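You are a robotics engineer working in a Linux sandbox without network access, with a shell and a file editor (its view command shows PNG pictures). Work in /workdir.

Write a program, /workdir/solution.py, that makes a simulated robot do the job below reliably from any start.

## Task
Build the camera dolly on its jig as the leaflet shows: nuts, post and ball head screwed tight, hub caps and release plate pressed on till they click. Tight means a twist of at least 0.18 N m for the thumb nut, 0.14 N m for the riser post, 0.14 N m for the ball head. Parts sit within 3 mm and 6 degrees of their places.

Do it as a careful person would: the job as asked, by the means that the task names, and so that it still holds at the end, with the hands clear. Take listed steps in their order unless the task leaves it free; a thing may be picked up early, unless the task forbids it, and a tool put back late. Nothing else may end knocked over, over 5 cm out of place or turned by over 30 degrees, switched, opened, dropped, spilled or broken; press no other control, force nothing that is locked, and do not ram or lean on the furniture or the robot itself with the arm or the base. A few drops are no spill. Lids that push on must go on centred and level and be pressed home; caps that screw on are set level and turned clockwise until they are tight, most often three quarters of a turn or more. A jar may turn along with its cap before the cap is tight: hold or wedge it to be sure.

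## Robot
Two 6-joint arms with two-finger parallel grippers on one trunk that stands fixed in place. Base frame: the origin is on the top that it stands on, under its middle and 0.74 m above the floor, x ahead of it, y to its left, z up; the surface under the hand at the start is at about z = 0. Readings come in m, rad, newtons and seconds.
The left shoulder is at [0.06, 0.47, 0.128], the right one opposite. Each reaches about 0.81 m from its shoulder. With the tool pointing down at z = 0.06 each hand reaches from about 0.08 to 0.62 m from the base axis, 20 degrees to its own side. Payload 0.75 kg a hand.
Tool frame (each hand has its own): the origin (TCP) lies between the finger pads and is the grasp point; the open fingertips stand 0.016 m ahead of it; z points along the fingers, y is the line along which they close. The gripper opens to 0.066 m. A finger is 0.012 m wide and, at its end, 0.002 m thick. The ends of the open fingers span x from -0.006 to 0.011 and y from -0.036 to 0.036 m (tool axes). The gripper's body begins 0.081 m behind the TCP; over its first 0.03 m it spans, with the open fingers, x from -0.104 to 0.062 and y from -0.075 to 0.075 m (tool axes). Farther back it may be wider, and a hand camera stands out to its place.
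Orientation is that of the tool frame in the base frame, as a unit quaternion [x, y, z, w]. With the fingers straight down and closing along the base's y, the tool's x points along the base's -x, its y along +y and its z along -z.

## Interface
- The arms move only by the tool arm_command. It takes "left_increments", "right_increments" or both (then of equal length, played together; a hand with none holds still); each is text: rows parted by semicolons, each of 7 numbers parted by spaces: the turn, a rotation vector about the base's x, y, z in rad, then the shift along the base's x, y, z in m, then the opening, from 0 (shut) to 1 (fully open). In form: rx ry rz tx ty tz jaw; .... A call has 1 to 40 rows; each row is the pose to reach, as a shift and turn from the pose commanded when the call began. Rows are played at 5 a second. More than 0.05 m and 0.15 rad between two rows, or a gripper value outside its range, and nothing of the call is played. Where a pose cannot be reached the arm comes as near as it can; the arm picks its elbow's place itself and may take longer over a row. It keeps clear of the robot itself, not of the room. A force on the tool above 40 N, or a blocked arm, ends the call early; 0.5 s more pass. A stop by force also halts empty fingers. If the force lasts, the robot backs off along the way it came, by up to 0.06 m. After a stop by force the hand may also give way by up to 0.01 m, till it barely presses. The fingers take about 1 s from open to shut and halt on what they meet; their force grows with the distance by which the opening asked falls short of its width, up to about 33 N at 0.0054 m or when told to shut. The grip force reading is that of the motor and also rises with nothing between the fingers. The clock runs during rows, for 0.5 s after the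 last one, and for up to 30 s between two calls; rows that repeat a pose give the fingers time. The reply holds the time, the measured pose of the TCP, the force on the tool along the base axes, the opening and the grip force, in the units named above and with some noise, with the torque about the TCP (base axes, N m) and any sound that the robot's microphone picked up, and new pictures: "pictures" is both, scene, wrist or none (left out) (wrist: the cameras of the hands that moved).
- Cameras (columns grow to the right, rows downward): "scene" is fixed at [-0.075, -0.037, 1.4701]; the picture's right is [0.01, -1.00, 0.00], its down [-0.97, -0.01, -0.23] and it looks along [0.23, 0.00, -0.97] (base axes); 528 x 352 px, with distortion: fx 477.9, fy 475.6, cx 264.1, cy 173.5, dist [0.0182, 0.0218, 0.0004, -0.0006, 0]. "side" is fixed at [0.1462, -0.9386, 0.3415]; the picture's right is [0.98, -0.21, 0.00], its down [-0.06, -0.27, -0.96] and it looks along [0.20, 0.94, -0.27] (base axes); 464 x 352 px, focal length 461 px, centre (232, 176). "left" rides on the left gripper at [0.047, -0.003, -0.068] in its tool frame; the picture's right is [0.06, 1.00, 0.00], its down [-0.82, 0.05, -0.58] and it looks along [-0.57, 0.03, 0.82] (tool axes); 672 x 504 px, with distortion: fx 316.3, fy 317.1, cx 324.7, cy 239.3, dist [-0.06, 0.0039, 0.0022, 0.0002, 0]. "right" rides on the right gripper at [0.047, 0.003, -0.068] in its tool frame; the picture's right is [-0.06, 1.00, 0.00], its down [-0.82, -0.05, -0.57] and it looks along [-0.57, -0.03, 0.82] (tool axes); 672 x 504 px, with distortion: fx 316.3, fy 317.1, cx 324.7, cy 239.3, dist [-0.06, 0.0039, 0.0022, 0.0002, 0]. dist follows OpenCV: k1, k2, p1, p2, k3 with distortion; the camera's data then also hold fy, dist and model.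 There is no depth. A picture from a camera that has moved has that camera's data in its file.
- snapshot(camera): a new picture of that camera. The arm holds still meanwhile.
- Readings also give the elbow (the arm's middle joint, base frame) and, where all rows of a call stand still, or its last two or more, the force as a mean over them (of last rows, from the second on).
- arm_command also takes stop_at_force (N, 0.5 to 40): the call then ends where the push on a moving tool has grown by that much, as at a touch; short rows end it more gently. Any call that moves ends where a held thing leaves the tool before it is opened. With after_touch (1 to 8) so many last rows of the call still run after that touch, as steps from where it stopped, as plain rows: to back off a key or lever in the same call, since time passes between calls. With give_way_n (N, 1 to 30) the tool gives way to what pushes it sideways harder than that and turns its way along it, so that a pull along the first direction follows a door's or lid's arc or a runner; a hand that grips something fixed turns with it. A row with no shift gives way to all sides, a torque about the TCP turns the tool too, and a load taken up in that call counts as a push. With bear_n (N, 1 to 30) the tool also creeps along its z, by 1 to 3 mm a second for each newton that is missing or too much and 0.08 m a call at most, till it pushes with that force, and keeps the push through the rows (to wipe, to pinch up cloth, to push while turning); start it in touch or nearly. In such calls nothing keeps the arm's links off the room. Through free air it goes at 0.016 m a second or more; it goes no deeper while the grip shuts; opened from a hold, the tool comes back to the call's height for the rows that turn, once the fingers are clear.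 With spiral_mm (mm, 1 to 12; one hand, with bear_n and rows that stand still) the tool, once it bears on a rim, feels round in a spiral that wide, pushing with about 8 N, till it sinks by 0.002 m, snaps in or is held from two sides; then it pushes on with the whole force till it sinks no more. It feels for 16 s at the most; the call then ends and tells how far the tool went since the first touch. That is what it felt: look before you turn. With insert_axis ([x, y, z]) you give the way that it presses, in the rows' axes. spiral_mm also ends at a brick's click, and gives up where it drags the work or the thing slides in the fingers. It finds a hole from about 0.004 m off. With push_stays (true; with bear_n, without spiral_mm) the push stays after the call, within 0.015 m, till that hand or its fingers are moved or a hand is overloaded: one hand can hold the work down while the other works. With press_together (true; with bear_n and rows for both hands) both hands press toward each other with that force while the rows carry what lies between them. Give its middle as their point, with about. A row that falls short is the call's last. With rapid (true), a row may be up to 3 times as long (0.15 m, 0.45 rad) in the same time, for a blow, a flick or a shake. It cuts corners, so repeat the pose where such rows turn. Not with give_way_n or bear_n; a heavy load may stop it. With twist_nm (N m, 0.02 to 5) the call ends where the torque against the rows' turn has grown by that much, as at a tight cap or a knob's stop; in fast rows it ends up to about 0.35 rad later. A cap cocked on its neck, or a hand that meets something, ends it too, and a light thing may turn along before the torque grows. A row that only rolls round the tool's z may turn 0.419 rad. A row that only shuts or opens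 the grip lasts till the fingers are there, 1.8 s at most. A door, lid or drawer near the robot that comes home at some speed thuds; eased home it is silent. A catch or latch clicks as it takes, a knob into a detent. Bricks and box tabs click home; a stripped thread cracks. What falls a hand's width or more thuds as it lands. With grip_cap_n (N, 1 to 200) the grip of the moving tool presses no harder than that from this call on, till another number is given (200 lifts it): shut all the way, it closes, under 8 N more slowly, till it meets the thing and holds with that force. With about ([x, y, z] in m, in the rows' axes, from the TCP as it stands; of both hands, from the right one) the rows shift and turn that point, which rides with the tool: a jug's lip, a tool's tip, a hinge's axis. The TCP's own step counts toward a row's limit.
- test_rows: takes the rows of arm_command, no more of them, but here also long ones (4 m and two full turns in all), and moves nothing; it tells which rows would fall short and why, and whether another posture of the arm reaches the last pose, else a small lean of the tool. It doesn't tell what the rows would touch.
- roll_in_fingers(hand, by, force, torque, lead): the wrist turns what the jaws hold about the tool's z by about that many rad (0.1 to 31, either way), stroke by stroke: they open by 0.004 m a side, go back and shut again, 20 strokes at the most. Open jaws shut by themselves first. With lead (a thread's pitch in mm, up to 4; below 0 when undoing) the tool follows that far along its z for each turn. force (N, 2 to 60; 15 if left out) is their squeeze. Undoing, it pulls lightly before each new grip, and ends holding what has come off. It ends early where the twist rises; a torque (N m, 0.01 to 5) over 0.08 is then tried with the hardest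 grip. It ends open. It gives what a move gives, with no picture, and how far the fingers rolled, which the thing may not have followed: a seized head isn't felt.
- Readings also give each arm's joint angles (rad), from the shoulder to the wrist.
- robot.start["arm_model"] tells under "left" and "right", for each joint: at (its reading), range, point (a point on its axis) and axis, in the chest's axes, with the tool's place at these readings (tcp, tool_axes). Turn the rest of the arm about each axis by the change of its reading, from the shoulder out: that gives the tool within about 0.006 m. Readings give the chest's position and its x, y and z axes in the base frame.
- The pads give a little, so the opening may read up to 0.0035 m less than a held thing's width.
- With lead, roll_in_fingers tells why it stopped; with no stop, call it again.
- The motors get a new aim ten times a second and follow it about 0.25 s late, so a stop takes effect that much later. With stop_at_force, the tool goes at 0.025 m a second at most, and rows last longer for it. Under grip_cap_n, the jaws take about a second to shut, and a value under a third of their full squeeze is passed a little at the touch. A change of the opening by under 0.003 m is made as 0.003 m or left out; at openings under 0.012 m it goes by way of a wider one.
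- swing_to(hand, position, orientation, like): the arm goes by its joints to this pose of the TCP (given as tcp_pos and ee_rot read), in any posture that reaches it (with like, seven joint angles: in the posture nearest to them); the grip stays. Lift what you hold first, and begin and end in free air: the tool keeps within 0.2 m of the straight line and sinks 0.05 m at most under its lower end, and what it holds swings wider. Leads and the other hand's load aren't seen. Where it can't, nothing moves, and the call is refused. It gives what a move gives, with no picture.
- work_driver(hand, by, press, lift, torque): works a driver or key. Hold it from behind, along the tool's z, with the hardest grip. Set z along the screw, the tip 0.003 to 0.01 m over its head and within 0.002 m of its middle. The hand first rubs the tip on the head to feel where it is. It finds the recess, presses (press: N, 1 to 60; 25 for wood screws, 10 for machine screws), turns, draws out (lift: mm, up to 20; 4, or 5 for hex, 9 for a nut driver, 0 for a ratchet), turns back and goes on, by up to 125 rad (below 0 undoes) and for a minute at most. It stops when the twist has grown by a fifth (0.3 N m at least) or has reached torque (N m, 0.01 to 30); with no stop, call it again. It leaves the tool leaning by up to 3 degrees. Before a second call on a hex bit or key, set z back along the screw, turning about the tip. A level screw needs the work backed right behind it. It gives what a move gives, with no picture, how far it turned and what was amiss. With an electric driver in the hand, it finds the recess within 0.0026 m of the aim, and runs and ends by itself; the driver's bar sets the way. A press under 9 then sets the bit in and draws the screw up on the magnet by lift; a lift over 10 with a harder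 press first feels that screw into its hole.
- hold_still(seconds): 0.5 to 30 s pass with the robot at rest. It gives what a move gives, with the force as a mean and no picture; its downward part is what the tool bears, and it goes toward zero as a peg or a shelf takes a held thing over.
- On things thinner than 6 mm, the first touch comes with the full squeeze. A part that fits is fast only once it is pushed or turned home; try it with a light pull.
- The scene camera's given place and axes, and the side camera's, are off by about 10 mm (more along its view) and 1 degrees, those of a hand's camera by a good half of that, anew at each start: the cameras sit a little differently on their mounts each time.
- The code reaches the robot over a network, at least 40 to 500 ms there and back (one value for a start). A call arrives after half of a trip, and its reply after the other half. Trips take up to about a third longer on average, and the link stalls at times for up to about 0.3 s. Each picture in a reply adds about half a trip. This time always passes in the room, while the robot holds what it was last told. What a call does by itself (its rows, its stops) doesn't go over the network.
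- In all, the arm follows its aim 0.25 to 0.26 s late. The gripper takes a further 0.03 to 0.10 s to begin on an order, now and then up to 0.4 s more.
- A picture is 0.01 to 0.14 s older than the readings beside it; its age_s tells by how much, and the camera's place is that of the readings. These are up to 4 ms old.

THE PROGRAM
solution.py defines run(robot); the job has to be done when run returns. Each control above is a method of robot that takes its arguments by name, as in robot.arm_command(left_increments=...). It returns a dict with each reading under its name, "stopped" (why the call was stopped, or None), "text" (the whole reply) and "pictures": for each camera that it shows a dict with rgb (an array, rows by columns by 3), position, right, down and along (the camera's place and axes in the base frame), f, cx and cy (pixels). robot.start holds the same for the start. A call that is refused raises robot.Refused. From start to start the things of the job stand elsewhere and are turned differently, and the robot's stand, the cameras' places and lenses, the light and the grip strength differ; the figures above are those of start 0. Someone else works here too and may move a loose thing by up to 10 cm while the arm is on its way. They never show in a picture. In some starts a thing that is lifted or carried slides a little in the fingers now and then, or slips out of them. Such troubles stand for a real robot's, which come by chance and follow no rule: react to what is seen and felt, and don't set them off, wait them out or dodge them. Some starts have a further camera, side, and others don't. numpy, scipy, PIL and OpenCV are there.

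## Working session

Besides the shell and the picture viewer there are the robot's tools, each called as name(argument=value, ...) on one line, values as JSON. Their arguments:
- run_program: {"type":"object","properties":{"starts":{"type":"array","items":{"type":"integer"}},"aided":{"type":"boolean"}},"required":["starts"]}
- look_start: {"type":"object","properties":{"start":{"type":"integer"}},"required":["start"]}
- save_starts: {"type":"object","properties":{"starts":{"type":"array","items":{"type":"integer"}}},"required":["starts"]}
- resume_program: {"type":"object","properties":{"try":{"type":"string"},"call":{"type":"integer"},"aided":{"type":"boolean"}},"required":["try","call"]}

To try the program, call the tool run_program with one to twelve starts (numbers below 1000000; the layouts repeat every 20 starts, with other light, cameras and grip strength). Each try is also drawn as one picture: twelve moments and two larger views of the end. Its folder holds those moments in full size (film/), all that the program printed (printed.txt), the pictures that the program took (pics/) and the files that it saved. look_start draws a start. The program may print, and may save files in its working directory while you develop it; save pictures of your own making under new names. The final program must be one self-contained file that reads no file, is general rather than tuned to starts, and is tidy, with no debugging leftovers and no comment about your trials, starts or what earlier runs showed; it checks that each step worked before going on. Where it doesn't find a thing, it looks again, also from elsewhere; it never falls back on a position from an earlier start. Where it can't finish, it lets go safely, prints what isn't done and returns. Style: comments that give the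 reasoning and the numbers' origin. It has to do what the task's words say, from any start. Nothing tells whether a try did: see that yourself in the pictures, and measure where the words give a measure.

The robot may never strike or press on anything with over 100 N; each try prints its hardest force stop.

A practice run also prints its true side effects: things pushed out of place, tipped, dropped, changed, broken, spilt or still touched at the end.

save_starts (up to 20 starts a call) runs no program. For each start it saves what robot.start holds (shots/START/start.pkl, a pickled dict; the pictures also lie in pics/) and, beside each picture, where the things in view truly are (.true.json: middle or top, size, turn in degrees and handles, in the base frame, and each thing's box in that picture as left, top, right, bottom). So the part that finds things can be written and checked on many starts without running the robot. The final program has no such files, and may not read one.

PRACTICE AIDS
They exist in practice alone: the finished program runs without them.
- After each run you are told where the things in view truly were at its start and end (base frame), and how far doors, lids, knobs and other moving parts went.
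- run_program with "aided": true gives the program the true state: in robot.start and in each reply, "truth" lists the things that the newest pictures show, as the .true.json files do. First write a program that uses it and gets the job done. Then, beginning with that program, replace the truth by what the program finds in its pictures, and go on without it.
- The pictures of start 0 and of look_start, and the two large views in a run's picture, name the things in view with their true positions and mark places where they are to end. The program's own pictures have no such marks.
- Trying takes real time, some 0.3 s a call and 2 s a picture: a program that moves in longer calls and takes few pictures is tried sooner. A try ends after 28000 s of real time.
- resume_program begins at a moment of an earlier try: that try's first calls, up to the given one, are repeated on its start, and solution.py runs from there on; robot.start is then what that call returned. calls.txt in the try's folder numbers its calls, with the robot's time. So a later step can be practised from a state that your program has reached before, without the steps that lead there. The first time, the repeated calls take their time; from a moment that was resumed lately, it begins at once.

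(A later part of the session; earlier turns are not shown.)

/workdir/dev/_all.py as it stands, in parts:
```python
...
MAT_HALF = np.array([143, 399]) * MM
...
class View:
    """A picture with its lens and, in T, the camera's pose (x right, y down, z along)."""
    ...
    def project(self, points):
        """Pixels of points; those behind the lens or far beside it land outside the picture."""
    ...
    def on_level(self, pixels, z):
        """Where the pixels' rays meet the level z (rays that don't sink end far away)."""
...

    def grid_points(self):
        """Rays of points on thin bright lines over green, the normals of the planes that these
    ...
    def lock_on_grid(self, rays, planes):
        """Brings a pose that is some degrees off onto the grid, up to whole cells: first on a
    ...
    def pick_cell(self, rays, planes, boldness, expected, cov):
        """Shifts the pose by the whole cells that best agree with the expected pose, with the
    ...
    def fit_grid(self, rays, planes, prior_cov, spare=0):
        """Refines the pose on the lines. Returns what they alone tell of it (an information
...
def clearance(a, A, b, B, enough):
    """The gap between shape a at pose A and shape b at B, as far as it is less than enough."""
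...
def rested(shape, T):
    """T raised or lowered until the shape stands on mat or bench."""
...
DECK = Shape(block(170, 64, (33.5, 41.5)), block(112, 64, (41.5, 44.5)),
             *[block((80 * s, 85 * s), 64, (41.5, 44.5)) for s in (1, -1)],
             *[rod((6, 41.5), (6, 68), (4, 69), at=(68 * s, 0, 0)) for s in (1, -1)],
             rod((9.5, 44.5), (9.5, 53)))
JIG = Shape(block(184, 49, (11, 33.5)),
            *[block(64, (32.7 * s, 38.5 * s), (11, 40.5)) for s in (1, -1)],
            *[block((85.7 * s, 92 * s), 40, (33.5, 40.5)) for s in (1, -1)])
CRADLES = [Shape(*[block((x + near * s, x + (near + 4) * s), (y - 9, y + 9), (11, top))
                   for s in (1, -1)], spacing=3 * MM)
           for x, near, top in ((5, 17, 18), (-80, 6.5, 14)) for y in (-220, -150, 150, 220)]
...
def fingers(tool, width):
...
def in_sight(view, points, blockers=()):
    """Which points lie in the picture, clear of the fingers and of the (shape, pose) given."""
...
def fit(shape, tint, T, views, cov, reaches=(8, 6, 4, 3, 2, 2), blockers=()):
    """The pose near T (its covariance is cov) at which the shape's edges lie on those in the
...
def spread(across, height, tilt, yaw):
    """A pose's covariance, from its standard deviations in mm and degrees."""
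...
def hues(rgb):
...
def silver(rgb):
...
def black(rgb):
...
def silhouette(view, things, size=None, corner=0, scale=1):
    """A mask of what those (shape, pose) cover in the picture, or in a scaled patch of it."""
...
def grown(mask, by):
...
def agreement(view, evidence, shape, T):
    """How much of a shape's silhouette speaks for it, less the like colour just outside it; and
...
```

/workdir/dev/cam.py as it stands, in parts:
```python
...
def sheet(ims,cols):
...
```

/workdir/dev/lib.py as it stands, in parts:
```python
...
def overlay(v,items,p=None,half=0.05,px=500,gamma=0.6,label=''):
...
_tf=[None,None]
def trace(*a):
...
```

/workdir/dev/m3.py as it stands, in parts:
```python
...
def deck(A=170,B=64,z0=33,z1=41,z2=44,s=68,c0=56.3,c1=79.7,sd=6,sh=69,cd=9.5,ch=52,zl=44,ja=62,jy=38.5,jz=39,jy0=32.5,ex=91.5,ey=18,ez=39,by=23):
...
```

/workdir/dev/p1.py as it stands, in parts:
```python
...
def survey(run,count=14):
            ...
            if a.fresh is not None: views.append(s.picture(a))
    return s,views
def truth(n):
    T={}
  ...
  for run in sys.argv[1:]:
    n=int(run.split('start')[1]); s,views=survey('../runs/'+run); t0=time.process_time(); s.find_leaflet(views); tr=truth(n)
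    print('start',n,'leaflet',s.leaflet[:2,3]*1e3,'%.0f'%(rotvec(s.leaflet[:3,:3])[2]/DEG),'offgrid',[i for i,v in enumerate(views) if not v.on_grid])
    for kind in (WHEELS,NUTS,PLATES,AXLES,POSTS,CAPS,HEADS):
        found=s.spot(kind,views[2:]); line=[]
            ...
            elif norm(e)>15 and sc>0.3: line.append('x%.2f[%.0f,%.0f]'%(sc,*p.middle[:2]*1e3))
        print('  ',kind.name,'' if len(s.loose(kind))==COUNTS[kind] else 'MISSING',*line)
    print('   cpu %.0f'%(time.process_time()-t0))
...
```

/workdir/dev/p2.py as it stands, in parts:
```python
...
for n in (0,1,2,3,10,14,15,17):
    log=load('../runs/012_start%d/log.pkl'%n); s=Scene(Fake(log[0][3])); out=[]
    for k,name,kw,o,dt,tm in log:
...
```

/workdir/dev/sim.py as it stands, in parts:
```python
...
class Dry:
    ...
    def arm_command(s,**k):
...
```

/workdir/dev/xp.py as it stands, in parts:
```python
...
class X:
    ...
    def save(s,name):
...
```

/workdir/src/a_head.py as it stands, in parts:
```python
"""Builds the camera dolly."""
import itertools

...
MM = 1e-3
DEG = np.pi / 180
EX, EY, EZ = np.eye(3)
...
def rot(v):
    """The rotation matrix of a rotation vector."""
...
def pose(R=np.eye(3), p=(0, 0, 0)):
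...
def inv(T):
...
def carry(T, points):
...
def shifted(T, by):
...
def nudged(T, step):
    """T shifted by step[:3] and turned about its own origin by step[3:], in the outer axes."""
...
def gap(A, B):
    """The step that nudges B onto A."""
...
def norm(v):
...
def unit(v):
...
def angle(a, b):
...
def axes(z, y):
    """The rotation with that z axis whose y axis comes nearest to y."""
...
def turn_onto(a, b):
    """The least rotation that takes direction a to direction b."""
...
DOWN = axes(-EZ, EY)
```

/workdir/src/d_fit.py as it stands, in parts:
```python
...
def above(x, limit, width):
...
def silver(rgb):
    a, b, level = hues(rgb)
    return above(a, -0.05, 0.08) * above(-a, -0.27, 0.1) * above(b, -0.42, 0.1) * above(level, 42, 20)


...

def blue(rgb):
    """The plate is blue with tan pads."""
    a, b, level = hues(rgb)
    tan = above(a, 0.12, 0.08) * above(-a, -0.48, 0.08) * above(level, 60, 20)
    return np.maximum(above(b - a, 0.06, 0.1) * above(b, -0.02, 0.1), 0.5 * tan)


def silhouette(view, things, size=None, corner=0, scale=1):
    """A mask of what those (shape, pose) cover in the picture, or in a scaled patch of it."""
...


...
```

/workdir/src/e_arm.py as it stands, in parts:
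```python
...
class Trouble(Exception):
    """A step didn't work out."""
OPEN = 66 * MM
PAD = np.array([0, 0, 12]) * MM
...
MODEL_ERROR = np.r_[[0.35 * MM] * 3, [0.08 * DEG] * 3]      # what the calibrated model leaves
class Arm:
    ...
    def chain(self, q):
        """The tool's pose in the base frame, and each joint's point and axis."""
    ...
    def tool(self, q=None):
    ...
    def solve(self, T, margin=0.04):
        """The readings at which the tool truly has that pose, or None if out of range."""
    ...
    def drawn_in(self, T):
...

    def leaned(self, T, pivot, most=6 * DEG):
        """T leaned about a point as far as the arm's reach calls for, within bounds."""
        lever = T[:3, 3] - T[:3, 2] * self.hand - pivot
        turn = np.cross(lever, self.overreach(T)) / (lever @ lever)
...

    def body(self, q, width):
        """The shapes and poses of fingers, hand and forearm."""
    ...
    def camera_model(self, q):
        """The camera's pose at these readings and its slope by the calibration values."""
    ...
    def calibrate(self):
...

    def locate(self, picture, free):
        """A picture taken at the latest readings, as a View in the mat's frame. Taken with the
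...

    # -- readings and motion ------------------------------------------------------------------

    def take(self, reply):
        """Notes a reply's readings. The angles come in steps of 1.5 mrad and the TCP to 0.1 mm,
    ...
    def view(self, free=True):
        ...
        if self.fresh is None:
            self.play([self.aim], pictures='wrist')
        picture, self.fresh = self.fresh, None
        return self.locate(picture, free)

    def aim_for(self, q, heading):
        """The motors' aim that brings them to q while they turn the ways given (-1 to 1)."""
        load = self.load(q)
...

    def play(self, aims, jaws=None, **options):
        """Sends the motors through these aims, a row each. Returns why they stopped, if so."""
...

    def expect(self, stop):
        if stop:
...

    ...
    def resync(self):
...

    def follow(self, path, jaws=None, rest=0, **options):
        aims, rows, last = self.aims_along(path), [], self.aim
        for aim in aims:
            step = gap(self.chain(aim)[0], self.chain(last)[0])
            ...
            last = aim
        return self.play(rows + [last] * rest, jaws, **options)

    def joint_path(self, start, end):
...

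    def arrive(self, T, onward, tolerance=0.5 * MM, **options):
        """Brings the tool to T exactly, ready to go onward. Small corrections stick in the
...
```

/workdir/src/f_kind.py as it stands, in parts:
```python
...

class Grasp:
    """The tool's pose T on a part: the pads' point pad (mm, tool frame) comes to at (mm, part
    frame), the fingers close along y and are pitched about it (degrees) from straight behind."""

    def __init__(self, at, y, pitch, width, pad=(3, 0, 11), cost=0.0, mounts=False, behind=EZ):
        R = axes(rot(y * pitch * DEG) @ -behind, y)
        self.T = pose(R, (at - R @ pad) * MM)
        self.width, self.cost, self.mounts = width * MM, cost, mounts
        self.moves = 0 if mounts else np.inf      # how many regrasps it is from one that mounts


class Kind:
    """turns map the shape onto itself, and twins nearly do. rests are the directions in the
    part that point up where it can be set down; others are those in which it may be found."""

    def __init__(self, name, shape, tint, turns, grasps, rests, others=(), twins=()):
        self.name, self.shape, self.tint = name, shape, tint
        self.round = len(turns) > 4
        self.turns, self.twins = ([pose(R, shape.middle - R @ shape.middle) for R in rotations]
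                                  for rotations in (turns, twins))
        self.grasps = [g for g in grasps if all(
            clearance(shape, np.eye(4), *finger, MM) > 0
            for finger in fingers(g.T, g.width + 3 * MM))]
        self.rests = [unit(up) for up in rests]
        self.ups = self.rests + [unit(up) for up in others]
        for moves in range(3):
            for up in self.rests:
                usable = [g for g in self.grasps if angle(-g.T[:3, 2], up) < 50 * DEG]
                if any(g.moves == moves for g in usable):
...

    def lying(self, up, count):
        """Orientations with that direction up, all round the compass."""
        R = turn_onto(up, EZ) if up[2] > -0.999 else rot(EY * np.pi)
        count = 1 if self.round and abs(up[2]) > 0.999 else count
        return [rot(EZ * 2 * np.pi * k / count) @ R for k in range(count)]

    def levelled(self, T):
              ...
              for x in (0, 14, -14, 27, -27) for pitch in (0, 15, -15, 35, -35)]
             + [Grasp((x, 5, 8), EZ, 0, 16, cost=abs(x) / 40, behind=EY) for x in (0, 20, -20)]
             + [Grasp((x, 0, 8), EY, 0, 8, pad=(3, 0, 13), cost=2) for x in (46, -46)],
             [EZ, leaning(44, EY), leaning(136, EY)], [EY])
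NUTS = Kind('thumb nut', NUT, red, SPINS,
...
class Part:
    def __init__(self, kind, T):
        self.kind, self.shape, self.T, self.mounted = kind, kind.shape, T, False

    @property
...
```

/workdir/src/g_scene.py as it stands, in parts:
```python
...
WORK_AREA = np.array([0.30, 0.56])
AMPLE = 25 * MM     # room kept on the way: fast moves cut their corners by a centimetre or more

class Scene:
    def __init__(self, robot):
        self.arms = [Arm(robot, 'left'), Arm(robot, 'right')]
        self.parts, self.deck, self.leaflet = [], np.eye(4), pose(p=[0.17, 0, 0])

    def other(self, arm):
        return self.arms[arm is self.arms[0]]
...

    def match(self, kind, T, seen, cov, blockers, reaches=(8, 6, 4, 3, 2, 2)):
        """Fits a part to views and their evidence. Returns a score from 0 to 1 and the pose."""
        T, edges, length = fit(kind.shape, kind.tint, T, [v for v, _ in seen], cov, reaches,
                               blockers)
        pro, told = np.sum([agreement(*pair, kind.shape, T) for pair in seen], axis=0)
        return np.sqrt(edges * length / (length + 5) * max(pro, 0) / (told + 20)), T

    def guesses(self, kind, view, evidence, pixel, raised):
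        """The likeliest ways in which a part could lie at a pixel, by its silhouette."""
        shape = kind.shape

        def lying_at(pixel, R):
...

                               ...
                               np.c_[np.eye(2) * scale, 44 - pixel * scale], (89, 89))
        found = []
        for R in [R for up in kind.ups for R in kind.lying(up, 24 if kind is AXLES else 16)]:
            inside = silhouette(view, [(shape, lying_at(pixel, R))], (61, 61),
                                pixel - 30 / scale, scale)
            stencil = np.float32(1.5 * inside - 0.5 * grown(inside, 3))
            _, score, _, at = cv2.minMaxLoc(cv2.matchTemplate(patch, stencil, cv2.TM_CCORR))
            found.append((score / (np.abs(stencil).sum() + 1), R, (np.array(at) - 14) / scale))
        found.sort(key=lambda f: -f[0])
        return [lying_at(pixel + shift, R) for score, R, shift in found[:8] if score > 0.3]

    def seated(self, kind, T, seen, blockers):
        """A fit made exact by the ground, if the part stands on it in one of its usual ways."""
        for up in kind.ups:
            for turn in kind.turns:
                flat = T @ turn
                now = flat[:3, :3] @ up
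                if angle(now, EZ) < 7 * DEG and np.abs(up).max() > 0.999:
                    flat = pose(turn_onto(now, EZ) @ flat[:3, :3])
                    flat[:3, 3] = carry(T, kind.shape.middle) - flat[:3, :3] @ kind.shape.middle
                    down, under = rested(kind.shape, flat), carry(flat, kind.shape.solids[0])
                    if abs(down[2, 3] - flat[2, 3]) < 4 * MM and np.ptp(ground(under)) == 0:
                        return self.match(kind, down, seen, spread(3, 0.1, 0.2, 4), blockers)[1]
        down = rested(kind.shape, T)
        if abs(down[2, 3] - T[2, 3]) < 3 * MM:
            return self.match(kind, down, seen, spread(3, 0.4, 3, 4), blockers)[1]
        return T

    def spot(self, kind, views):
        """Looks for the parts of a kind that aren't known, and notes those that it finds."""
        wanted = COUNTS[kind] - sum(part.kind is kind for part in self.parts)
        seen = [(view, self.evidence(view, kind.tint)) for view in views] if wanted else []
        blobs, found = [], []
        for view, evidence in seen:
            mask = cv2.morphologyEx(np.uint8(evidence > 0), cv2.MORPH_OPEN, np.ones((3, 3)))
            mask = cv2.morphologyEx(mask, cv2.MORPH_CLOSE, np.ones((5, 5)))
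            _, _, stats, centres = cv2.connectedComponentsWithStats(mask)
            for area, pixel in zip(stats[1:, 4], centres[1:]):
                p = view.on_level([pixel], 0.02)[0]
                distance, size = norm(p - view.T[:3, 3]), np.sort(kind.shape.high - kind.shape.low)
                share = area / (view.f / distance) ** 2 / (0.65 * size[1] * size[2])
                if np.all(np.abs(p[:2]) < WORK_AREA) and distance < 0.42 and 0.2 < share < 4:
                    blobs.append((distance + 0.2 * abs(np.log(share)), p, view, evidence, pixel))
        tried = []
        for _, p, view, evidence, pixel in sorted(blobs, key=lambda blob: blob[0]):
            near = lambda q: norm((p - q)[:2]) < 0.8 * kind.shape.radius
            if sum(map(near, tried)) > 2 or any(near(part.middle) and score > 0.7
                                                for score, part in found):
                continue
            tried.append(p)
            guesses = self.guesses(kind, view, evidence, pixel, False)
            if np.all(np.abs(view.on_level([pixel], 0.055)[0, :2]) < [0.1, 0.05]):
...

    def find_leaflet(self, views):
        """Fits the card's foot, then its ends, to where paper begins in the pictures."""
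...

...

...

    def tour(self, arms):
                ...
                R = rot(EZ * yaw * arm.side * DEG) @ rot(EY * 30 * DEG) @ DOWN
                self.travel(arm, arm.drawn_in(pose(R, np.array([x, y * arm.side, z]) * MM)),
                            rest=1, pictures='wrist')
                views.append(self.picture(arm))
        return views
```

```bash
cd /workdir; python - <<'E'
p='src/e_arm.py'; s=open(p).read()
a=s.index('    def locate(self, picture, free):'); b=s.index('    # -- readings and motion')
s=s[:a]+'''    def locate(self, view, free):
        """Finds where in the mat's frame a view was taken. One taken with the arm free of
        contact also adds to the calibration."""
        expected, J = self.camera_model(view.q)
        cov = J @ self.cov @ J.T + np.diag((MODEL_ERROR * (1.5 if free else 6)) ** 2)
        view.T, view.on_grid, lines = expected, False, view.grid_points()
        unsure = np.any(np.sqrt(cov.diagonal()) > np.repeat([3 * MM, 0.7 * DEG], 3))
        if lines is not None and (not unsure or len(lines[0]) > 500):
            clear = not unsure or (view.lock_on_grid(*lines[:2])
                                   and view.pick_cell(*lines, expected, cov))
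            info = view.fit_grid(*lines[:2], cov) if clear else None
            miss = gap(view.T, expected)
            view.on_grid = info is not None and miss @ np.linalg.solve(cov, miss) < 60
            trace('   view', self.name, len(lines[0]), view.on_grid, miss * 1e3)
            if not view.on_grid:
                view.T = expected
            elif free and np.linalg.eigvalsh(info * np.outer(MODEL_ERROR, MODEL_ERROR))[0] > 0.1:
                weight = np.linalg.inv(np.linalg.inv(info) + np.diag(MODEL_ERROR ** 2))
                self.sightings.append((view.q, view.T, weight))
                self.calibrate()
        view.tool = view.T @ inv(self.camera)

'''+s[b:]
s=s.replace('''            self.play([self.aim], pictures='wrist')
        picture, self.fresh = self.fresh, None
        return self.locate(picture, free)
''','''            self.play([self.aim], pictures='wrist')
        view, self.fresh = View(self.fresh, self.gain), None
        view.arm, view.q, view.width = self, self.q, self.width
        self.locate(view, free)
        return view
''')
s=s.replace('''    def follow(self, path, jaws=None, rest=0, **options):
        aims, rows, last = self.aims_along(path), [], self.aim
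''','''    def follow(self, path, picture=False, **options):
        """A picture is older than its readings, so the arm first comes to rest for it."""
        aims, rows, last = self.aims_along(path), [], self.aim
''')
s=s.replace('''        return self.play(rows + [last] * rest, jaws, **options)
''','''        return self.play(rows + [last] * 2 * picture, picture, **options)

    def slide(self, T, step=0.012, **options):
        """Goes straight to T."""
        path = self.line(self.tool(), T, step)
        if path is None:
            raise Trouble('a straight move is out of reach')
        return self.follow(path, **options)

    def set_jaw(self, width, **options):
        """Works the fingers. The aim is put where the arm is, lest it creep on meanwhile."""
        self.jaw, self.bias = min(width, OPEN), np.zeros(6)
        self.expect(self.play([self.aim_for(self.q, 0)], **options))
''')
a=s.index('    def play(self'); b=s.index('    def expect(')
s=s[:a]+'''    def play(self, aims, picture=False, **options):
        """Sends the motors through these aims, a row each. Returns why they stopped, if so."""
        for first in range(0, len(aims), 40):
            start, rows = self.chain(self.aim)[0], []
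            for aim in aims[first:first + 40]:
                step = gap(self.chain(aim)[0], start)
                rows.append(' '.join('%.6f' % v for v in (*step[3:], *step[:3], self.jaw / OPEN)))
            self.take(self.robot.arm_command(
                pictures='wrist' if picture and first + 40 >= len(aims) else 'none',
                **{self.name + '_increments': ';'.join(rows)}, **options))
            self.aim = aim
            stop = self.reply['stopped'] or ('out of reach' in self.reply['text'] and 'no reach')
            if stop:
                trace('   stop', stop)
                self.resync()
                return stop
        return None

'''+s[b:]
s=s.replace("self.play([self.aim], pictures='wrist')","self.play([self.aim], picture=True)")
s=s.replace('''    def leaned(self, T, pivot, most=6 * DEG):
        """T leaned about a point as far as the arm's reach calls for, within bounds."""
        lever''','''    def leaned(self, T, most=12 * DEG, pivot=PAD):
        """T leaned about a point of the tool as far as the arm's reach calls for, or may be."""
        pivot = carry(T, pivot)
        lever''')
a=s.index('    def arrive(')
s=s[:a]+'''    def arrive(self, T, onward, tolerance):
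        """Brings the tool to T, ready to go onward. Each move ends about 0.5 mm off at random,
        and small corrections stick in the joints' friction. So a short run-up is repeated until
        the readings show it good, with the aim moved by half of what it missed."""
        q, before = self.solve(T, 0), self.solve(shifted(T, -onward * 6 * MM), 0)
        if q is None:
            raise Trouble('a pose is out of reach')
        step = np.full(6, 1e-6) if before is None else q - before
        heading = np.sign(step)
        run_up = heading * np.maximum(np.abs(step), 0.004)
        for _ in range(4):
            miss = carry(self.tool(), PAD) - carry(T, PAD)
            trace('   arrive', miss * 1e3)
            if norm(miss - 0.6 * onward * (miss @ onward)) < tolerance:
                break
            self.expect(self.play(self.aims_along([q - run_up]) * 2 + [
                self.aim_for(q - run_up * k / 3, heading) for k in (2, 1, 0)]))
            self.bias = self.bias + np.clip(q - self.q, -0.008, 0.008) / 2
'''
open(p,'w').write(s)

p='src/f_kind.py'; s=open(p).read()
a=s.index('class Grasp:'); b=s.index('    def lying(self')
s=s[:a]+'''class Grasp:
    """The tool's pose T on a part: the pads' point pad (mm, tool frame) comes to at (mm, part
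    frame), the fingers close along y and are pitched about it (degrees) from straight behind.
    Some grasps can mount the part. With some it is set down tipped, to fall flat by itself."""

    def __init__(self, at, y, pitch, width, pad=(3, 0, 11), cost=0.0, mounts=False, behind=EZ,
                 tip=None):
        R = axes(rot(y * pitch * DEG) @ -behind, y)
        self.T = pose(R, (at - R @ pad) * MM)
        self.width, self.cost, self.mounts, self.tip = width * MM, cost, mounts, tip


class Kind:
    """turns map the shape onto itself, and twins nearly do. rests are the directions in the
    part that point up where it can be set down; others are those in which it may be found."""

    def __init__(self, name, shape, tint, turns, grasps, rests, others=(), twins=()):
        self.name, self.shape, self.tint = name, shape, tint
        self.round = len(turns) > 4
        self.turns, self.twins = (np.array([pose(R, shape.middle - R @ shape.middle) for R in Rs])
                                  for Rs in (turns, twins))
        self.grasps = [g for g in grasps if all(
            clearance(shape, np.eye(4), *finger, MM) > 0
            for finger in fingers(g.T, g.width + 3 * MM))]
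        self.rests = [unit(up) for up in rests]
        self.ups = self.rests + [unit(up) for up in others]

'''+s[b:]
s=s.replace('''        count = 1 if self.round and abs(up[2]) > 0.999 else count
        return [rot(EZ * 2 * np.pi * k / count) @ R for k in range(count)]
''','''        same = sum(norm(turn[:3, :3] @ up - up) < 1e-3 for turn in self.turns)
        return [rot(EZ * 2 * np.pi * k / count) @ R for k in range(max(count // same, 1))]
''')
s=s.replace('''             + [Grasp((x, 5, 8), EZ, 0, 16, cost=abs(x) / 40, behind=EY) for x in (0, 20, -20)]''','''             + [Grasp((x, 5, 8), EZ, 0, 16, cost=abs(x) / 40, behind=EY,
                      tip=pose(rot(EX * 44 * DEG))) for x in (0, 20, -20)]''')
s=s.replace("[EZ, leaning(44, EY), leaning(136, EY)], [EY])","[EZ], [EY])")
s=s.replace('''        self.kind, self.shape, self.T, self.mounted = kind, kind.shape, T, False
''','''        self.kind, self.shape, self.T, self.mounted = kind, kind.shape, T, False
''')
open(p,'w').write(s)

p='src/g_scene.py'; s=open(p).read()
s=s.replace('''        self.parts, self.deck, self.leaflet = [], np.eye(4), pose(p=[0.17, 0, 0])
''','''        self.parts, self.deck, self.leaflet = [], np.eye(4), pose(p=[0.17, 0, 0])
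        self.decoys = []        # things that looked like parts and are none
''')
a=s.index('    def match(self'); b=s.index('    def guesses(')
s=s[:a]+'''    def match(self, kind, T, seen, cov, blockers, reaches=(8, 6, 4, 3, 2, 2)):
        """Fits a part to views and their evidence. Of two fits to one thing, the one that
        accounts for more edge weighs more."""
        T, edges, length = fit(kind.shape, kind.tint, T, [v for v, _ in seen], cov, reaches,
                               blockers)
        pro, told = np.sum([agreement(*pair, kind.shape, T) for pair in seen], axis=0)
        filled = max(pro, 0) / (told + 20)
        return Match(T, np.sqrt(edges * length / (length + 5) * filled),
                     (edges - 0.3) * length * filled)

'''+s[b:]
a=s.index('        found = []\n        for R in [R for up'); b=s.index('    def seated(')
s=s[:a]+'''        found = []
        for up in kind.ups:
            tried = []
            for R in kind.lying(up, 32 if kind is AXLES else 16):
                inside = silhouette(view, [(shape, lying_at(pixel, R))], (61, 61),
                                    pixel - 30 / scale, scale)
                stencil = np.float32(1.5 * inside - 0.5 * grown(inside, 3))
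                _, score, _, at = cv2.minMaxLoc(cv2.matchTemplate(patch, stencil, cv2.TM_CCORR))
                tried.append((score / (np.abs(stencil).sum() + 1), R, np.array(at) - 14))
            found += sorted(tried, key=lambda f: -f[0])[:3]
        least = max(0.4, max(f[0] for f in found) - 0.15)
        return [lying_at(pixel + shift / scale, R) for score, R, shift in found if score > least]

'''+s[b:]
a=s.index('    def seated('); b=s.index('    def find_leaflet(')
s=s[:a]+'''    def seated(self, kind, T, seen, blockers):
        """A fit made exact by the ground, if the part stands on it: flat, where that fits."""
        shape, down = kind.shape, rested(kind.shape, T)
        if abs(down[2, 3] - T[2, 3]) > 4 * MM:
            return T
        free = self.match(kind, down, seen, spread(3, 0.5, 3, 4), blockers)
        up = T[2, :3]
        face = unit(np.round(up) if not kind.round else
                    up * ([0, 0, 1] if abs(up[2]) > 0.7 else [1, 1, 0]))
        if angle(up, face) < 12 * DEG:
            R = turn_onto(T[:3, :3] @ face, EZ) @ T[:3, :3]
            flat = rested(shape, pose(R, carry(T, shape.middle) - R @ shape.middle))
            flat = self.match(kind, flat, seen, spread(3, 0.1, 0.2, 4), blockers)
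            if flat.weight > 0.93 * free.weight:
                return flat.T
        return free.T

    def best_views(self, seen, p):
        return sorted((pair for pair in seen if in_sight(pair[0], p[None])[0]),
                      key=lambda pair: norm(pair[0].T[:3, 3] - p))[:3]

    def spot_in_cradles(self, views):
        """Notes the wheels and caps that lie in their cradles, the caps' mouths to the deck."""
        for kind, cradles in ((WHEELS, CRADLES[:4]), (CAPS, CRADLES[4:])):
            seen = [(view, self.evidence(view, kind.tint)) for view in views]
            for cradle in cradles:
                R = axes(EY * np.sign(cradle.middle[1]), EX)
                T = rested(kind.shape, pose(R, cradle.middle - R @ kind.shape.middle))
                pairs = self.best_views(seen, T[:3, 3])
                if pairs:
                    found = self.match(kind, T, pairs, spread(1.5, 0.2, 1, 3), [], (4, 3, 2, 2))
                    if found.score > 0.5:
                        self.parts.append(Part(kind, found.T))

    def spot(self, kind, views):
        """Looks for the parts of a kind that aren't known, and notes those that it finds."""
        wanted = COUNTS[kind] - sum(part.kind is kind for part in self.parts)
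        seen = [(view, self.evidence(view, kind.tint)) for view in views] if wanted else []
        size = np.sort(kind.shape.high - kind.shape.low)
        blobs, found, tried = [], [], []
        for view, evidence in seen:
            mask = cv2.morphologyEx(np.uint8(evidence > 0), cv2.MORPH_OPEN, np.ones((3, 3)))
            mask = cv2.morphologyEx(mask, cv2.MORPH_CLOSE, np.ones((5, 5)))
            _, _, stats, centres = cv2.connectedComponentsWithStats(mask)
            for area, pixel in zip(stats[1:, 4], centres[1:]):
                p = view.on_level([pixel], 0.02)[0]
                distance = norm(p - view.T[:3, 3])
                share = area / (view.f / distance) ** 2 / (0.65 * size[1] * size[2])
                if np.all(np.abs(p[:2]) < WORK_AREA) and distance < 0.42 and 0.2 < share < 4:
                    blobs.append((distance + 0.2 * abs(np.log(share)), p, view, evidence, pixel))
        for _, p, view, evidence, pixel in sorted(blobs, key=lambda blob: blob[0]):
            near = lambda q: norm((p - q)[:2]) < 0.8 * kind.shape.radius
            if sum(map(near, tried)) > 2 or any(near(part.middle) and score > 0.7
                                                for score, part in found):
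                continue
            tried.append(p)
            guesses = self.guesses(kind, view, evidence, pixel, False)
            if np.all(np.abs(view.on_level([pixel], 0.055)[0, :2]) < [0.1, 0.05]):
                guesses += self.guesses(kind, view, evidence, pixel, True)
            pairs, blockers = self.best_views(seen, p) or [(view, evidence)], self.blockers(p)
            fits = [self.match(kind, T, pairs, spread(5, 4, 10, 10), blockers) for T in guesses]
            best = max(fits, key=lambda f: f.weight, default=None)
            if best and best.score > 0.5:
                part = Part(kind, self.seated(kind, best.T, pairs, blockers))
                # Other things lie about on the bench, so far from the mat a fit counts less.
                beyond = np.max(np.abs(part.middle[:2]) - MAT_HALF) > 0.06
                decoy = any(k is kind and norm(q - part.middle) < 0.012 for k, q in self.decoys)
                found.append((best.score - 0.12 * beyond - 0.3 * decoy, part))
        for score, part in sorted(found, key=lambda f: -f[0]):
            if all(norm(part.middle - known.middle) > 0.8 * kind.shape.radius
                   for known in self.loose(kind)):
                trace('spot', kind.name, '%.2f' % score, part.middle * 1e3, part.T[2, :3], wanted)
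                if wanted and score > 0.47:
                    self.parts.append(part)
                    wanted -= 1
                elif not wanted:
                    self.decoys.append((kind, part.middle))
        return found

    def track(self, part, views, cov, wider=None, twins=False):
        """Follows a part into new views, trying further afield if it isn't where it was."""
        seen = [(view, self.evidence(view, part.kind.tint, part)) for view in views]
        blockers = self.blockers(part.middle, part)
        best = self.match(part.kind, part.T, seen, cov, blockers)
        first = best.score
        if best.score < 0.62 and wider is not None:
            steps = np.random.default_rng(0).multivariate_normal(np.zeros(6), wider, 24)
            other = max((self.match(part.kind, nudged(part.T, step), seen, cov + wider, blockers,
                                    (16, 12, 8, 6, 4, 3, 2, 2)) for step in steps),
                        key=lambda f: f.score)
            best = other if other.score > best.score + 0.05 else best
        for twin in part.kind.twins if twins else []:
            other = self.match(part.kind, best.T @ twin, seen, cov, blockers)
            trace('   twin %.1f %.1f' % (best.weight, other.weight))
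            best = other if other.weight > 1.1 * abs(best.weight) else best
        trace('  track', part.kind.name, '%.2f %.2f' % (first, best.score), gap(best.T, part.T) * 1e3)
        picture_of(views[0], part.shape, best.T, part.kind.name + ' %.2f' % best.score)
        return best

    def track_deck(self, views):
        """The deck has a millimetre or two of play in its jig."""
        blockers = [(part.shape, part.T) for part in self.parts] + [(JIG, np.eye(4))]
        T, edges, length = fit(DECK, lambda rgb: np.maximum(black(rgb), silver(rgb)), self.deck,
                               views, spread(1, 0.05, 0.05, 0.7), (6, 4, 3, 2, 2), blockers)
        trace('  deck %.2f %.0f' % (edges, length), gap(T, np.eye(4)) * 1e3)
        picture_of(views[0], DECK, T, 'deck %.2f' % edges)
        if edges > 0.25:
            for part in self.parts:
                part.T = T @ inv(self.deck) @ part.T if part.mounted else part.T
            self.deck = T

'''+s[b:]
s=s.replace('''                self.travel(arm, arm.drawn_in(pose(R, np.array([x, y * arm.side, z]) * MM)),
                            rest=1, pictures='wrist')
                views.append(self.picture(arm))
        return views
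''','''                self.travel(arm, arm.drawn_in(pose(R, np.array([x, y * arm.side, z]) * MM)),
                            picture=True)
                views.append(self.picture(arm))
        for view in views:
            if not view.on_grid:
                view.arm.locate(view, True)
        return views

    def look_at(self, arm, point, distance, unlike=()):
        """A view of a point, past the fingers, from another side than the views given."""
        things, choices = self.obstacles(arm), []
        ray = np.array([0, -np.sin(14 * DEG), np.cos(14 * DEG)])
        for spin, tilt in itertools.product(SPINS[::2], (-15, 0, 20)):
            C = pose(spin @ rot(EY * tilt * DEG) @ DOWN) @ arm.camera
            sight = C[:3, :3] @ ray
            T = pose(C[:3, :3], point - sight * distance) @ inv(arm.camera)
            q = arm.solve(T, 0.15)
            if q is not None:
                parallax = min([angle(sight, point - v.T[:3, 3]) for v in unlike], default=1)
                choices.append((np.abs(q - arm.q).max() + 12 * max(0.7 - parallax, 0), T, q))
        for _, T, q in sorted(choices, key=lambda c: c[0]):
            if self.room(arm.body(q, arm.jaw), things, 0.02) >= 0.015:
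                self.travel(arm, T, picture=True)
                return self.picture(arm)
        return None

    def look_round(self, point, distance):
        """Two views of a point, by the nearer arm."""
        arm = min(self.arms, key=lambda a: norm(carry(a.base, a.shoulder) - point))
        self.park(self.other(arm))
        arm.jaw, views = OPEN, []
        for _ in range(2):
            view = self.look_at(arm, point, distance, views)
            views += [view] if view else []
        return views

    def survey(self):
        for arm in self.arms:
            self.picture(arm)
            arm.resync()
        views = self.tour(self.arms)
        self.find_leaflet(views)
        self.track_deck(views)
        self.spot_in_cradles(views)
        for kind in (WHEELS, NUTS, PLATES, AXLES, POSTS, CAPS, HEADS):
            self.spot(kind, views)

    def search(self, kind, near):
        """Finds a part that isn't known: round where it was last, or else anywhere."""
        known = len(self.loose(kind))
        for views in ([lambda: self.look_round(near * [1, 1, 0], 0.27)] * (near is not None)
                      + [lambda: self.tour(self.arms)]):
            self.spot(kind, views())
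            if len(self.loose(kind)) > known:
                return
        raise Trouble(f'no {kind.name} is to be seen')
''')
s=s.replace('''AMPLE = 25''','''Match = collections.namedtuple('Match', 'T score weight')
AMPLE = 25''')
open(p,'w').write(s)
p='src/a_head.py'; s=open(p).read(); s=s.replace('import itertools','import collections\nimport itertools'); open(p,'w').write(s)
p='dev/lib.py'; s=open(p).read()
s+='''
def picture_of(view,shape,T,label):
    if _tf[0] is None: return
    _tf.append(0); p=carry(T,shape.middle); im=overlay(view,[(shape,T)],p,max(0.028,shape.radius*1.15),300,label='%d %s'%(_tf[1].n-1,label))
    cv2.imwrite('o%03d.jpg'%(len(_tf)-2),np.ascontiguousarray(im[...,::-1]))
'''
open(p,'w').write(s)
p='dev/p1.py'; s=open(p).read()
s=s.replace("    return s,views\n","    for v in views[2:]:\n        if not v.on_grid: v.arm.locate(v,True)\n    return s,views\n").replace("tr=truth(n)","tr=truth(n); s.track_deck(views[2:]); s.spot_in_cradles(views[2:]); print(len(s.parts),gap(s.deck,np.eye(4))*1e3,end=' ')").replace("for kind in (WHEELS,NUTS,PLATES,AXLES,POSTS,CAPS,HEADS):","for kind in (NUTS,PLATES,AXLES,POSTS,HEADS):").replace("kind.name,'' if","kind.name[-4:],'' if").replace("*line)","*line[:4],end='')")
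open(p,'w').write(s)
E
cd dev; (python p1.py 012_start0 012_start2 012_start10 012_start14 > /tmp/p1a &  python p1.py 012_start1 012_start3 012_start15 012_start17 > /tmp/p1b; wait); cat /tmp/p1a /tmp/p1b
```

```text
8 [-0.17 -0.06  0.03  1.07  0.63  1.74] start 0 leaflet [201.73 -32.95] 3 offgrid []
    nut  0.86(-0,-0,0|47/48) 0.78(-0,-0,-0|0/0) x0.53[-46,480] x0.51[-46,482]   late  0.56(2,1,0|171/0)   axle  0.85(-0,0,-0|0/0) 0.68(-0,0,-0|0/0)   post  0.72(0,-0,0|88/90) x0.44[-17,-516]   head  0.61(-1,0,1|74/78)   cpu 19
8 [-0.12 -0.31  0.00  1.35  1.01  2.29] start 2 leaflet [206.00 -33.00] 0 offgrid []
    nut  0.74(0,-0,0|87/90) 0.66(-0,-0,-0|90/90) x0.54[-45,480] x0.52[-4,484]   late  0.70(-0,0,0|0/0)   axle  0.80(0,-0,0|5/0) 0.69(0,-0,-0|0/0)   post  0.69(-0,1,-1|90/90)   head  0.57(-0,1,1|71/70)   cpu 18
8 [-0.10 -0.01  0.00  0.59  0.58  1.07] start 10 leaflet [191.00   0.00] -1 offgrid []
    nut  0.80(0,0,1|10/0) 0.73(0,0,-0|180/180) x0.53[-45,479] x0.53[-46,483]   late  0.74(3,-0,-2|155/26)   axle  0.76(-0,0,-0|0/0) 0.70(-0,0,-0|0/0)   post  0.71(1,0,-1|90/90) x0.56[-62,23]   head  0.67(1,-0,-0|83/83)   cpu 20
8 [-0.13  0.00  0.05  0.74  0.50  0.68] start 14 leaflet [198.57  44.97] -2 offgrid []
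    nut  0.79(-0,1,1|10/0) 0.73(0,-0,0|19/23) x0.52[-46,483] x0.52[-46,481]   late  0.73(-0,0,0|0/0)   axle  0.77(0,-0,-0|90/90) 0.71(-0,0,-0|4/5)   post  0.63(0,-0,-1|90/90)   head  0.58(0,-0,0|83/83)   cpu 20
8 [-0.08 -0.08  0.03  0.98  0.60  0.88] start 1 leaflet [185.00   9.00] 0 offgrid []
    nut  0.78(-0,-0,0|0/0) 0.78(-0,-0,-0|0/0) x0.54[-4,479] x0.54[-4,479]   late  0.59(1,-0,-4|168/0)   axle  0.75(0,0,-0|0/0) 0.74(-0,0,-0|16/18)   post  0.69(-0,0,-1|93/90)   head  0.53(0,-0,0|78/79)   cpu 16
8 [-0.12 -0.16  0.01  1.24  0.66  0.75] start 3 leaflet [188.00   0.00] 0 offgrid []
    nut  0.81(-0,-0,0|0/0) 0.74(1,-0,0|49/49) x0.53[-4,480] x0.52[-46,480]   late  0.74(-0,0,0|0/0)   axle  0.72(-0,0,-0|0/0) 0.56(-0,0,0|13/14)   post  0.73(-0,0,-1|90/90)   head  0.65(0,-0,2|77/83)   cpu 16
8 [-0.10 -0.13  0.05  0.77  0.57  2.24] start 15 leaflet [187.37  35.99] 1 offgrid []
    nut  0.76(0,-0,0|0/0) 0.73(-0,-0,0|6/0) x0.52[-4,483] x0.52[-2,479]   late  0.74(-1,-0,0|0/0)   axle  0.83(-0,0,-0|0/0) 0.69(-0,0,-0|0/0)   post  0.68(-0,1,0|94/90)   head  0.67(0,1,-0|83/83)   cpu 20
8 [-0.16 -0.19  0.00  0.82  0.44  1.39] start 17 leaflet [202.06  26.98] 2 offgrid []
    nut  0.84(-0,0,1|49/49) 0.77(-0,0,1|8/0) x0.53[-46,480] x0.53[-4,481]   late  0.74(3,-1,-1|152/28)   axle  0.71(-0,0,-0|0/0) 0.68(2,0,-2|10/0)   post  0.72(-1,0,-1|90/90) x0.39[-187,489]   head  0.54(0,0,0|82/83)   cpu 17
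```

```bash
cd /workdir/dev; cat > p3.py <<'E'
from p1 import *
ims=[]
for n in (0,10):
    s,views=survey('../runs/012_start%d'%n); views=views[2:]; pickle.dump((s,views),open('/tmp/S%d.pkl'%n,'wb'))
    t=[t for t in truth(n) if 'plate' in t['name']][0]; p=t['centre']; kind=PLATES
    seen=[(v,s.evidence(v,blue)) for v in views]; pairs=s.best_views(seen,p); v,e=pairs[0]
    G=s.guesses(kind,v,e,v.project(p),False); F=[s.match(kind,T,pairs,spread(5,4,10,10),[]) for T in G]
    print([('%.0f'%(angle(T[:3,2],EZ)/DEG),'%.0f'%(angle(f.T[:3,2],EZ)/DEG),'%.2f %.0f'%(f.score,f.weight)) for T,f in zip(G,F)])
    b=max((f for f in F if f.T[2,2]>0),key=lambda f:f.weight,default=F[0])
    for v,e in pairs: ims.append(overlay(v,[(PLATE,b.T)],p,0.035,300))
    v,e=pairs[0]; keepv=v.rgb; v.rgb=np.repeat(np.uint8(e*127+128)[...,None],3,2); ims.append(overlay(v,[],p,0.035,300,gamma=1))
save('a',sheet(ims,4))
E
python p3.py
```

```text
[]Traceback (most recent call last):
  File "/workdir/dev/p3.py", line 9, in <module>
    b=max((f for f in F if f.T[2,2]>0),key=lambda f:f.weight,default=F[0])
                                                                     ~^^^
IndexError: list index out of range
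```

View /workdir/v/a.png

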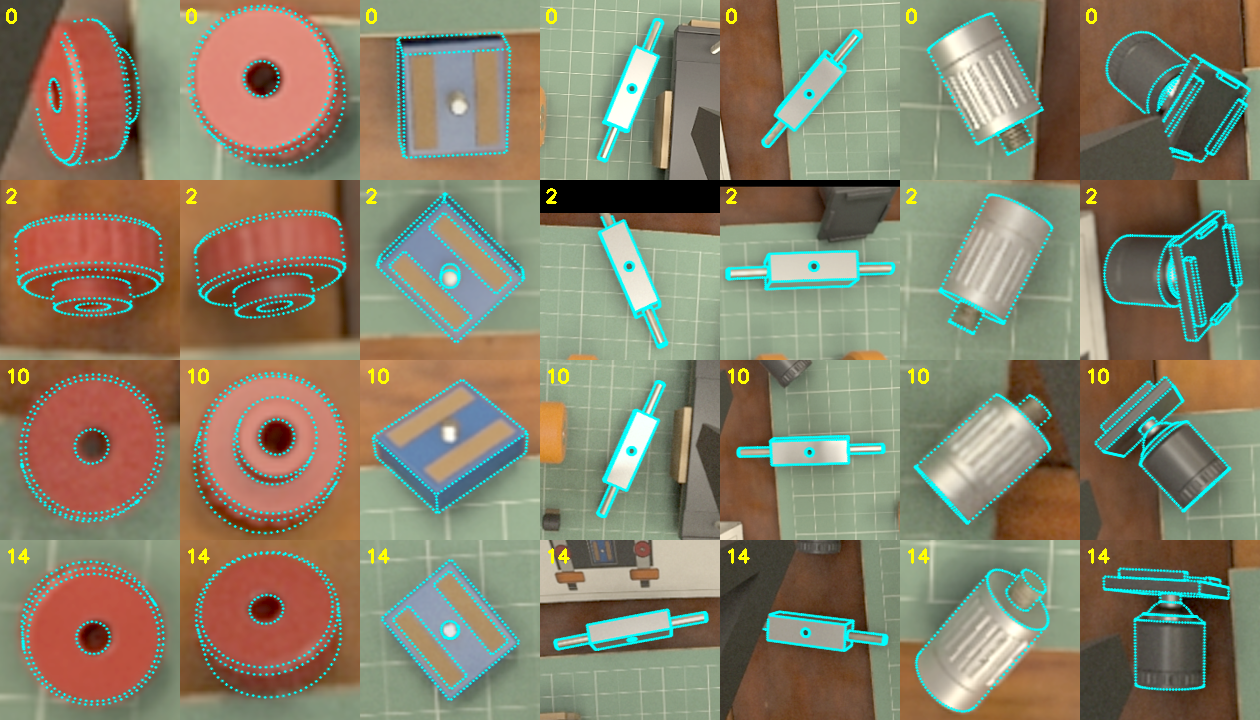

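```bash
cd /workdir/dev; cat > p3.py <<'E'
from p1 import *
for n in (0,10,1,2,3,14,15,17):
    s,views=survey('../runs/012_start%d'%n); views=views[2:]
    for a in s.arms: a.robot=None
    t=[t for t in truth(n) if 'plate' in t['name']][0]; p=t['centre']
    v=min((v for v in views if in_sight(v,p[None])[0]),key=lambda v:norm(v.T[:3,3]-p))
    T=pose(rot(EZ*t['yaw']*DEG),p-EZ*0.007)
    if t['tilt']==0:
        for nm,P in (('blue',[[12,0,9],[-12,0,9],[0,15.5,9],[18.5,10,9]]),('pad',[[8,10,9],[-8,-10,9]])):
            u=v.project(carry(T,np.array(P)*MM)).round().astype(int); a,b,l=hues(v.smooth[u[:,1],u[:,0]]); print(n,nm,a,b,l.astype(int),end=' ')
        print()
E
python p3.py
```

```text
0 blue [-0.09 -0.06  0.04 -0.07] [0.15 0.13 0.04 0.14] [115 122 107 101] 0 pad [0.33 0.33] [-0.55 -0.55] [97 99] 
1 blue [-0.03 -0.07  0.00  0.11] [ 0.11  0.16  0.09 -0.01] [125 115 101 112] 1 pad [0.34 0.33] [-0.54 -0.52] [91 96] 
2 blue [-0.13 -0.20 -0.13 -0.05] [0.22 0.29 0.21 0.10] [115 104  96 113] 2 pad [0.31 0.31] [-0.55 -0.54] [111 111] 
3 blue [-0.16 -0.15 -0.08 -0.04] [0.22 0.20 0.12 0.12] [128 133 118 118] 3 pad [0.32 0.32] [-0.55 -0.54] [116 117] 
14 blue [-0.14 -0.12  0.00 -0.11] [0.19 0.20 0.06 0.16] [121 116 107 110] 14 pad [0.30 0.31] [-0.55 -0.55] [104 102] 
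15 blue [-0.26 -0.23 -0.19 -0.19] [0.31 0.30 0.24 0.22] [104 108  98 100] 15 pad [0.32 0.31] [-0.53 -0.53] [109 112] 
```

```bash
cd /workdir; python - <<'E'
p='src/d_fit.py'; s=open(p).read()
a=s.index('def blue('); b=s.index('def silhouette(')
s=s[:a]+'''def blue(rgb):
    """The plate is blue. The tan of its pads, like that of glare on the bench, tells nothing."""
    a, b, level = hues(rgb)
    tan = above(a, -0.06, 0.06) * above(-a, -0.45, 0.08) * above(level, 60, 20)
    return np.maximum(above(b - a, -0.03, 0.1) * above(b, -0.07, 0.1), 0.5 * tan)


'''+s[b:]
s=s.replace('''    return above(a, -0.05, 0.08) * above(-a, -0.27, 0.1) * above(b, -0.42, 0.1) * above(level, 42, 20)''','''    return (above(a, -0.05, 0.08) * above(-a, -0.27, 0.1) * above(b, -0.42, 0.1)
            * above(level, 42, 20))''')
open(p,'w').write(s)
p='src/g_scene.py'; s=open(p).read()
s=s.replace('''                _, score, _, at = cv2.minMaxLoc(cv2.matchTemplate(patch, stencil, cv2.TM_CCORR))
                tried.append((score / (np.abs(stencil).sum() + 1), R, np.array(at) - 14))
''','''                _, score, _, (x, y) = cv2.minMaxLoc(cv2.matchTemplate(patch, stencil, cv2.TM_CCORR))
                told = np.abs(stencil) * (0.3 + 0.7 * np.abs(patch[y:y + 61, x:x + 61]))
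                tried.append((score / (told.sum() + 1), R, np.array([x, y]) - 14))
''')
open(p,'w').write(s)
E
cd dev; cat > p3.py <<'E'
from p1 import *
ims=[]
for n in (0,10,1,17):
    s,views=survey('../runs/012_start%d'%n); views=views[2:]
    t=[t for t in truth(n) if 'plate' in t['name']][0]; p=t['centre']; kind=PLATES
    seen=[(v,s.evidence(v,blue)) for v in views]; pairs=s.best_views(seen,p); v,e=pairs[0]
    G=s.guesses(kind,v,e,v.project(p),False); F=[s.match(kind,T,pairs,spread(5,4,10,10),[]) for T in G]
    print(*['%.0f>%.0f:%.2f/%.0f'%(angle(T[:3,2],EZ)/DEG,angle(f.T[:3,2],EZ)/DEG,f.score,f.weight) for T,f in zip(G,F)])
    b=max(F,key=lambda f:f.weight)
    ims.append(overlay(v,[(PLATE,b.T)],p,0.035,200))
    v.rgb=np.repeat(np.uint8(e*127+128)[...,None],3,2); ims.append(overlay(v,[],p,0.035,200,gamma=1))
save('a',sheet(ims,8))
E
python p3.py
```

```text
0>18:0.50/9 0>6:0.61/54 90>89:0.28/-9 90>92:0.31/-8 90>90:0.39/-2 90>89:0.28/-9 90>91:0.30/-8 90>90:0.39/-2 162>170:0.71/49 162>161:0.52/14 162>167:0.53/11 162>154:0.55/21 162>156:0.51/8 162>164:0.53/20
0>2:0.50/6 0>6:0.48/-1 90>94:0.58/14 90>86:0.52/10 90>90:0.44/-3 90>86:0.48/4 90>87:0.45/-1 90>94:0.48/3 90>94:0.58/14 90>86:0.52/10 90>90:0.44/-4 90>86:0.48/5 90>87:0.44/-1 90>94:0.48/3 162>161:0.66/24 162>159:0.54/8 162>156:0.79/46 162>163:0.58/13 162>175:0.49/2
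0>5:0.56/21 0>11:0.45/-0 162>156:0.56/16 162>166:0.65/35 162>167:0.62/24 162>162:0.63/29 162>159:0.49/4
90>86:0.36/-7 90>95:0.37/-9 90>89:0.36/-15 90>86:0.36/-7 90>96:0.38/-8 90>88:0.36/-15 162>153:0.79/66 162>163:0.48/5 162>158:0.41/-7 162>158:0.56/19
```

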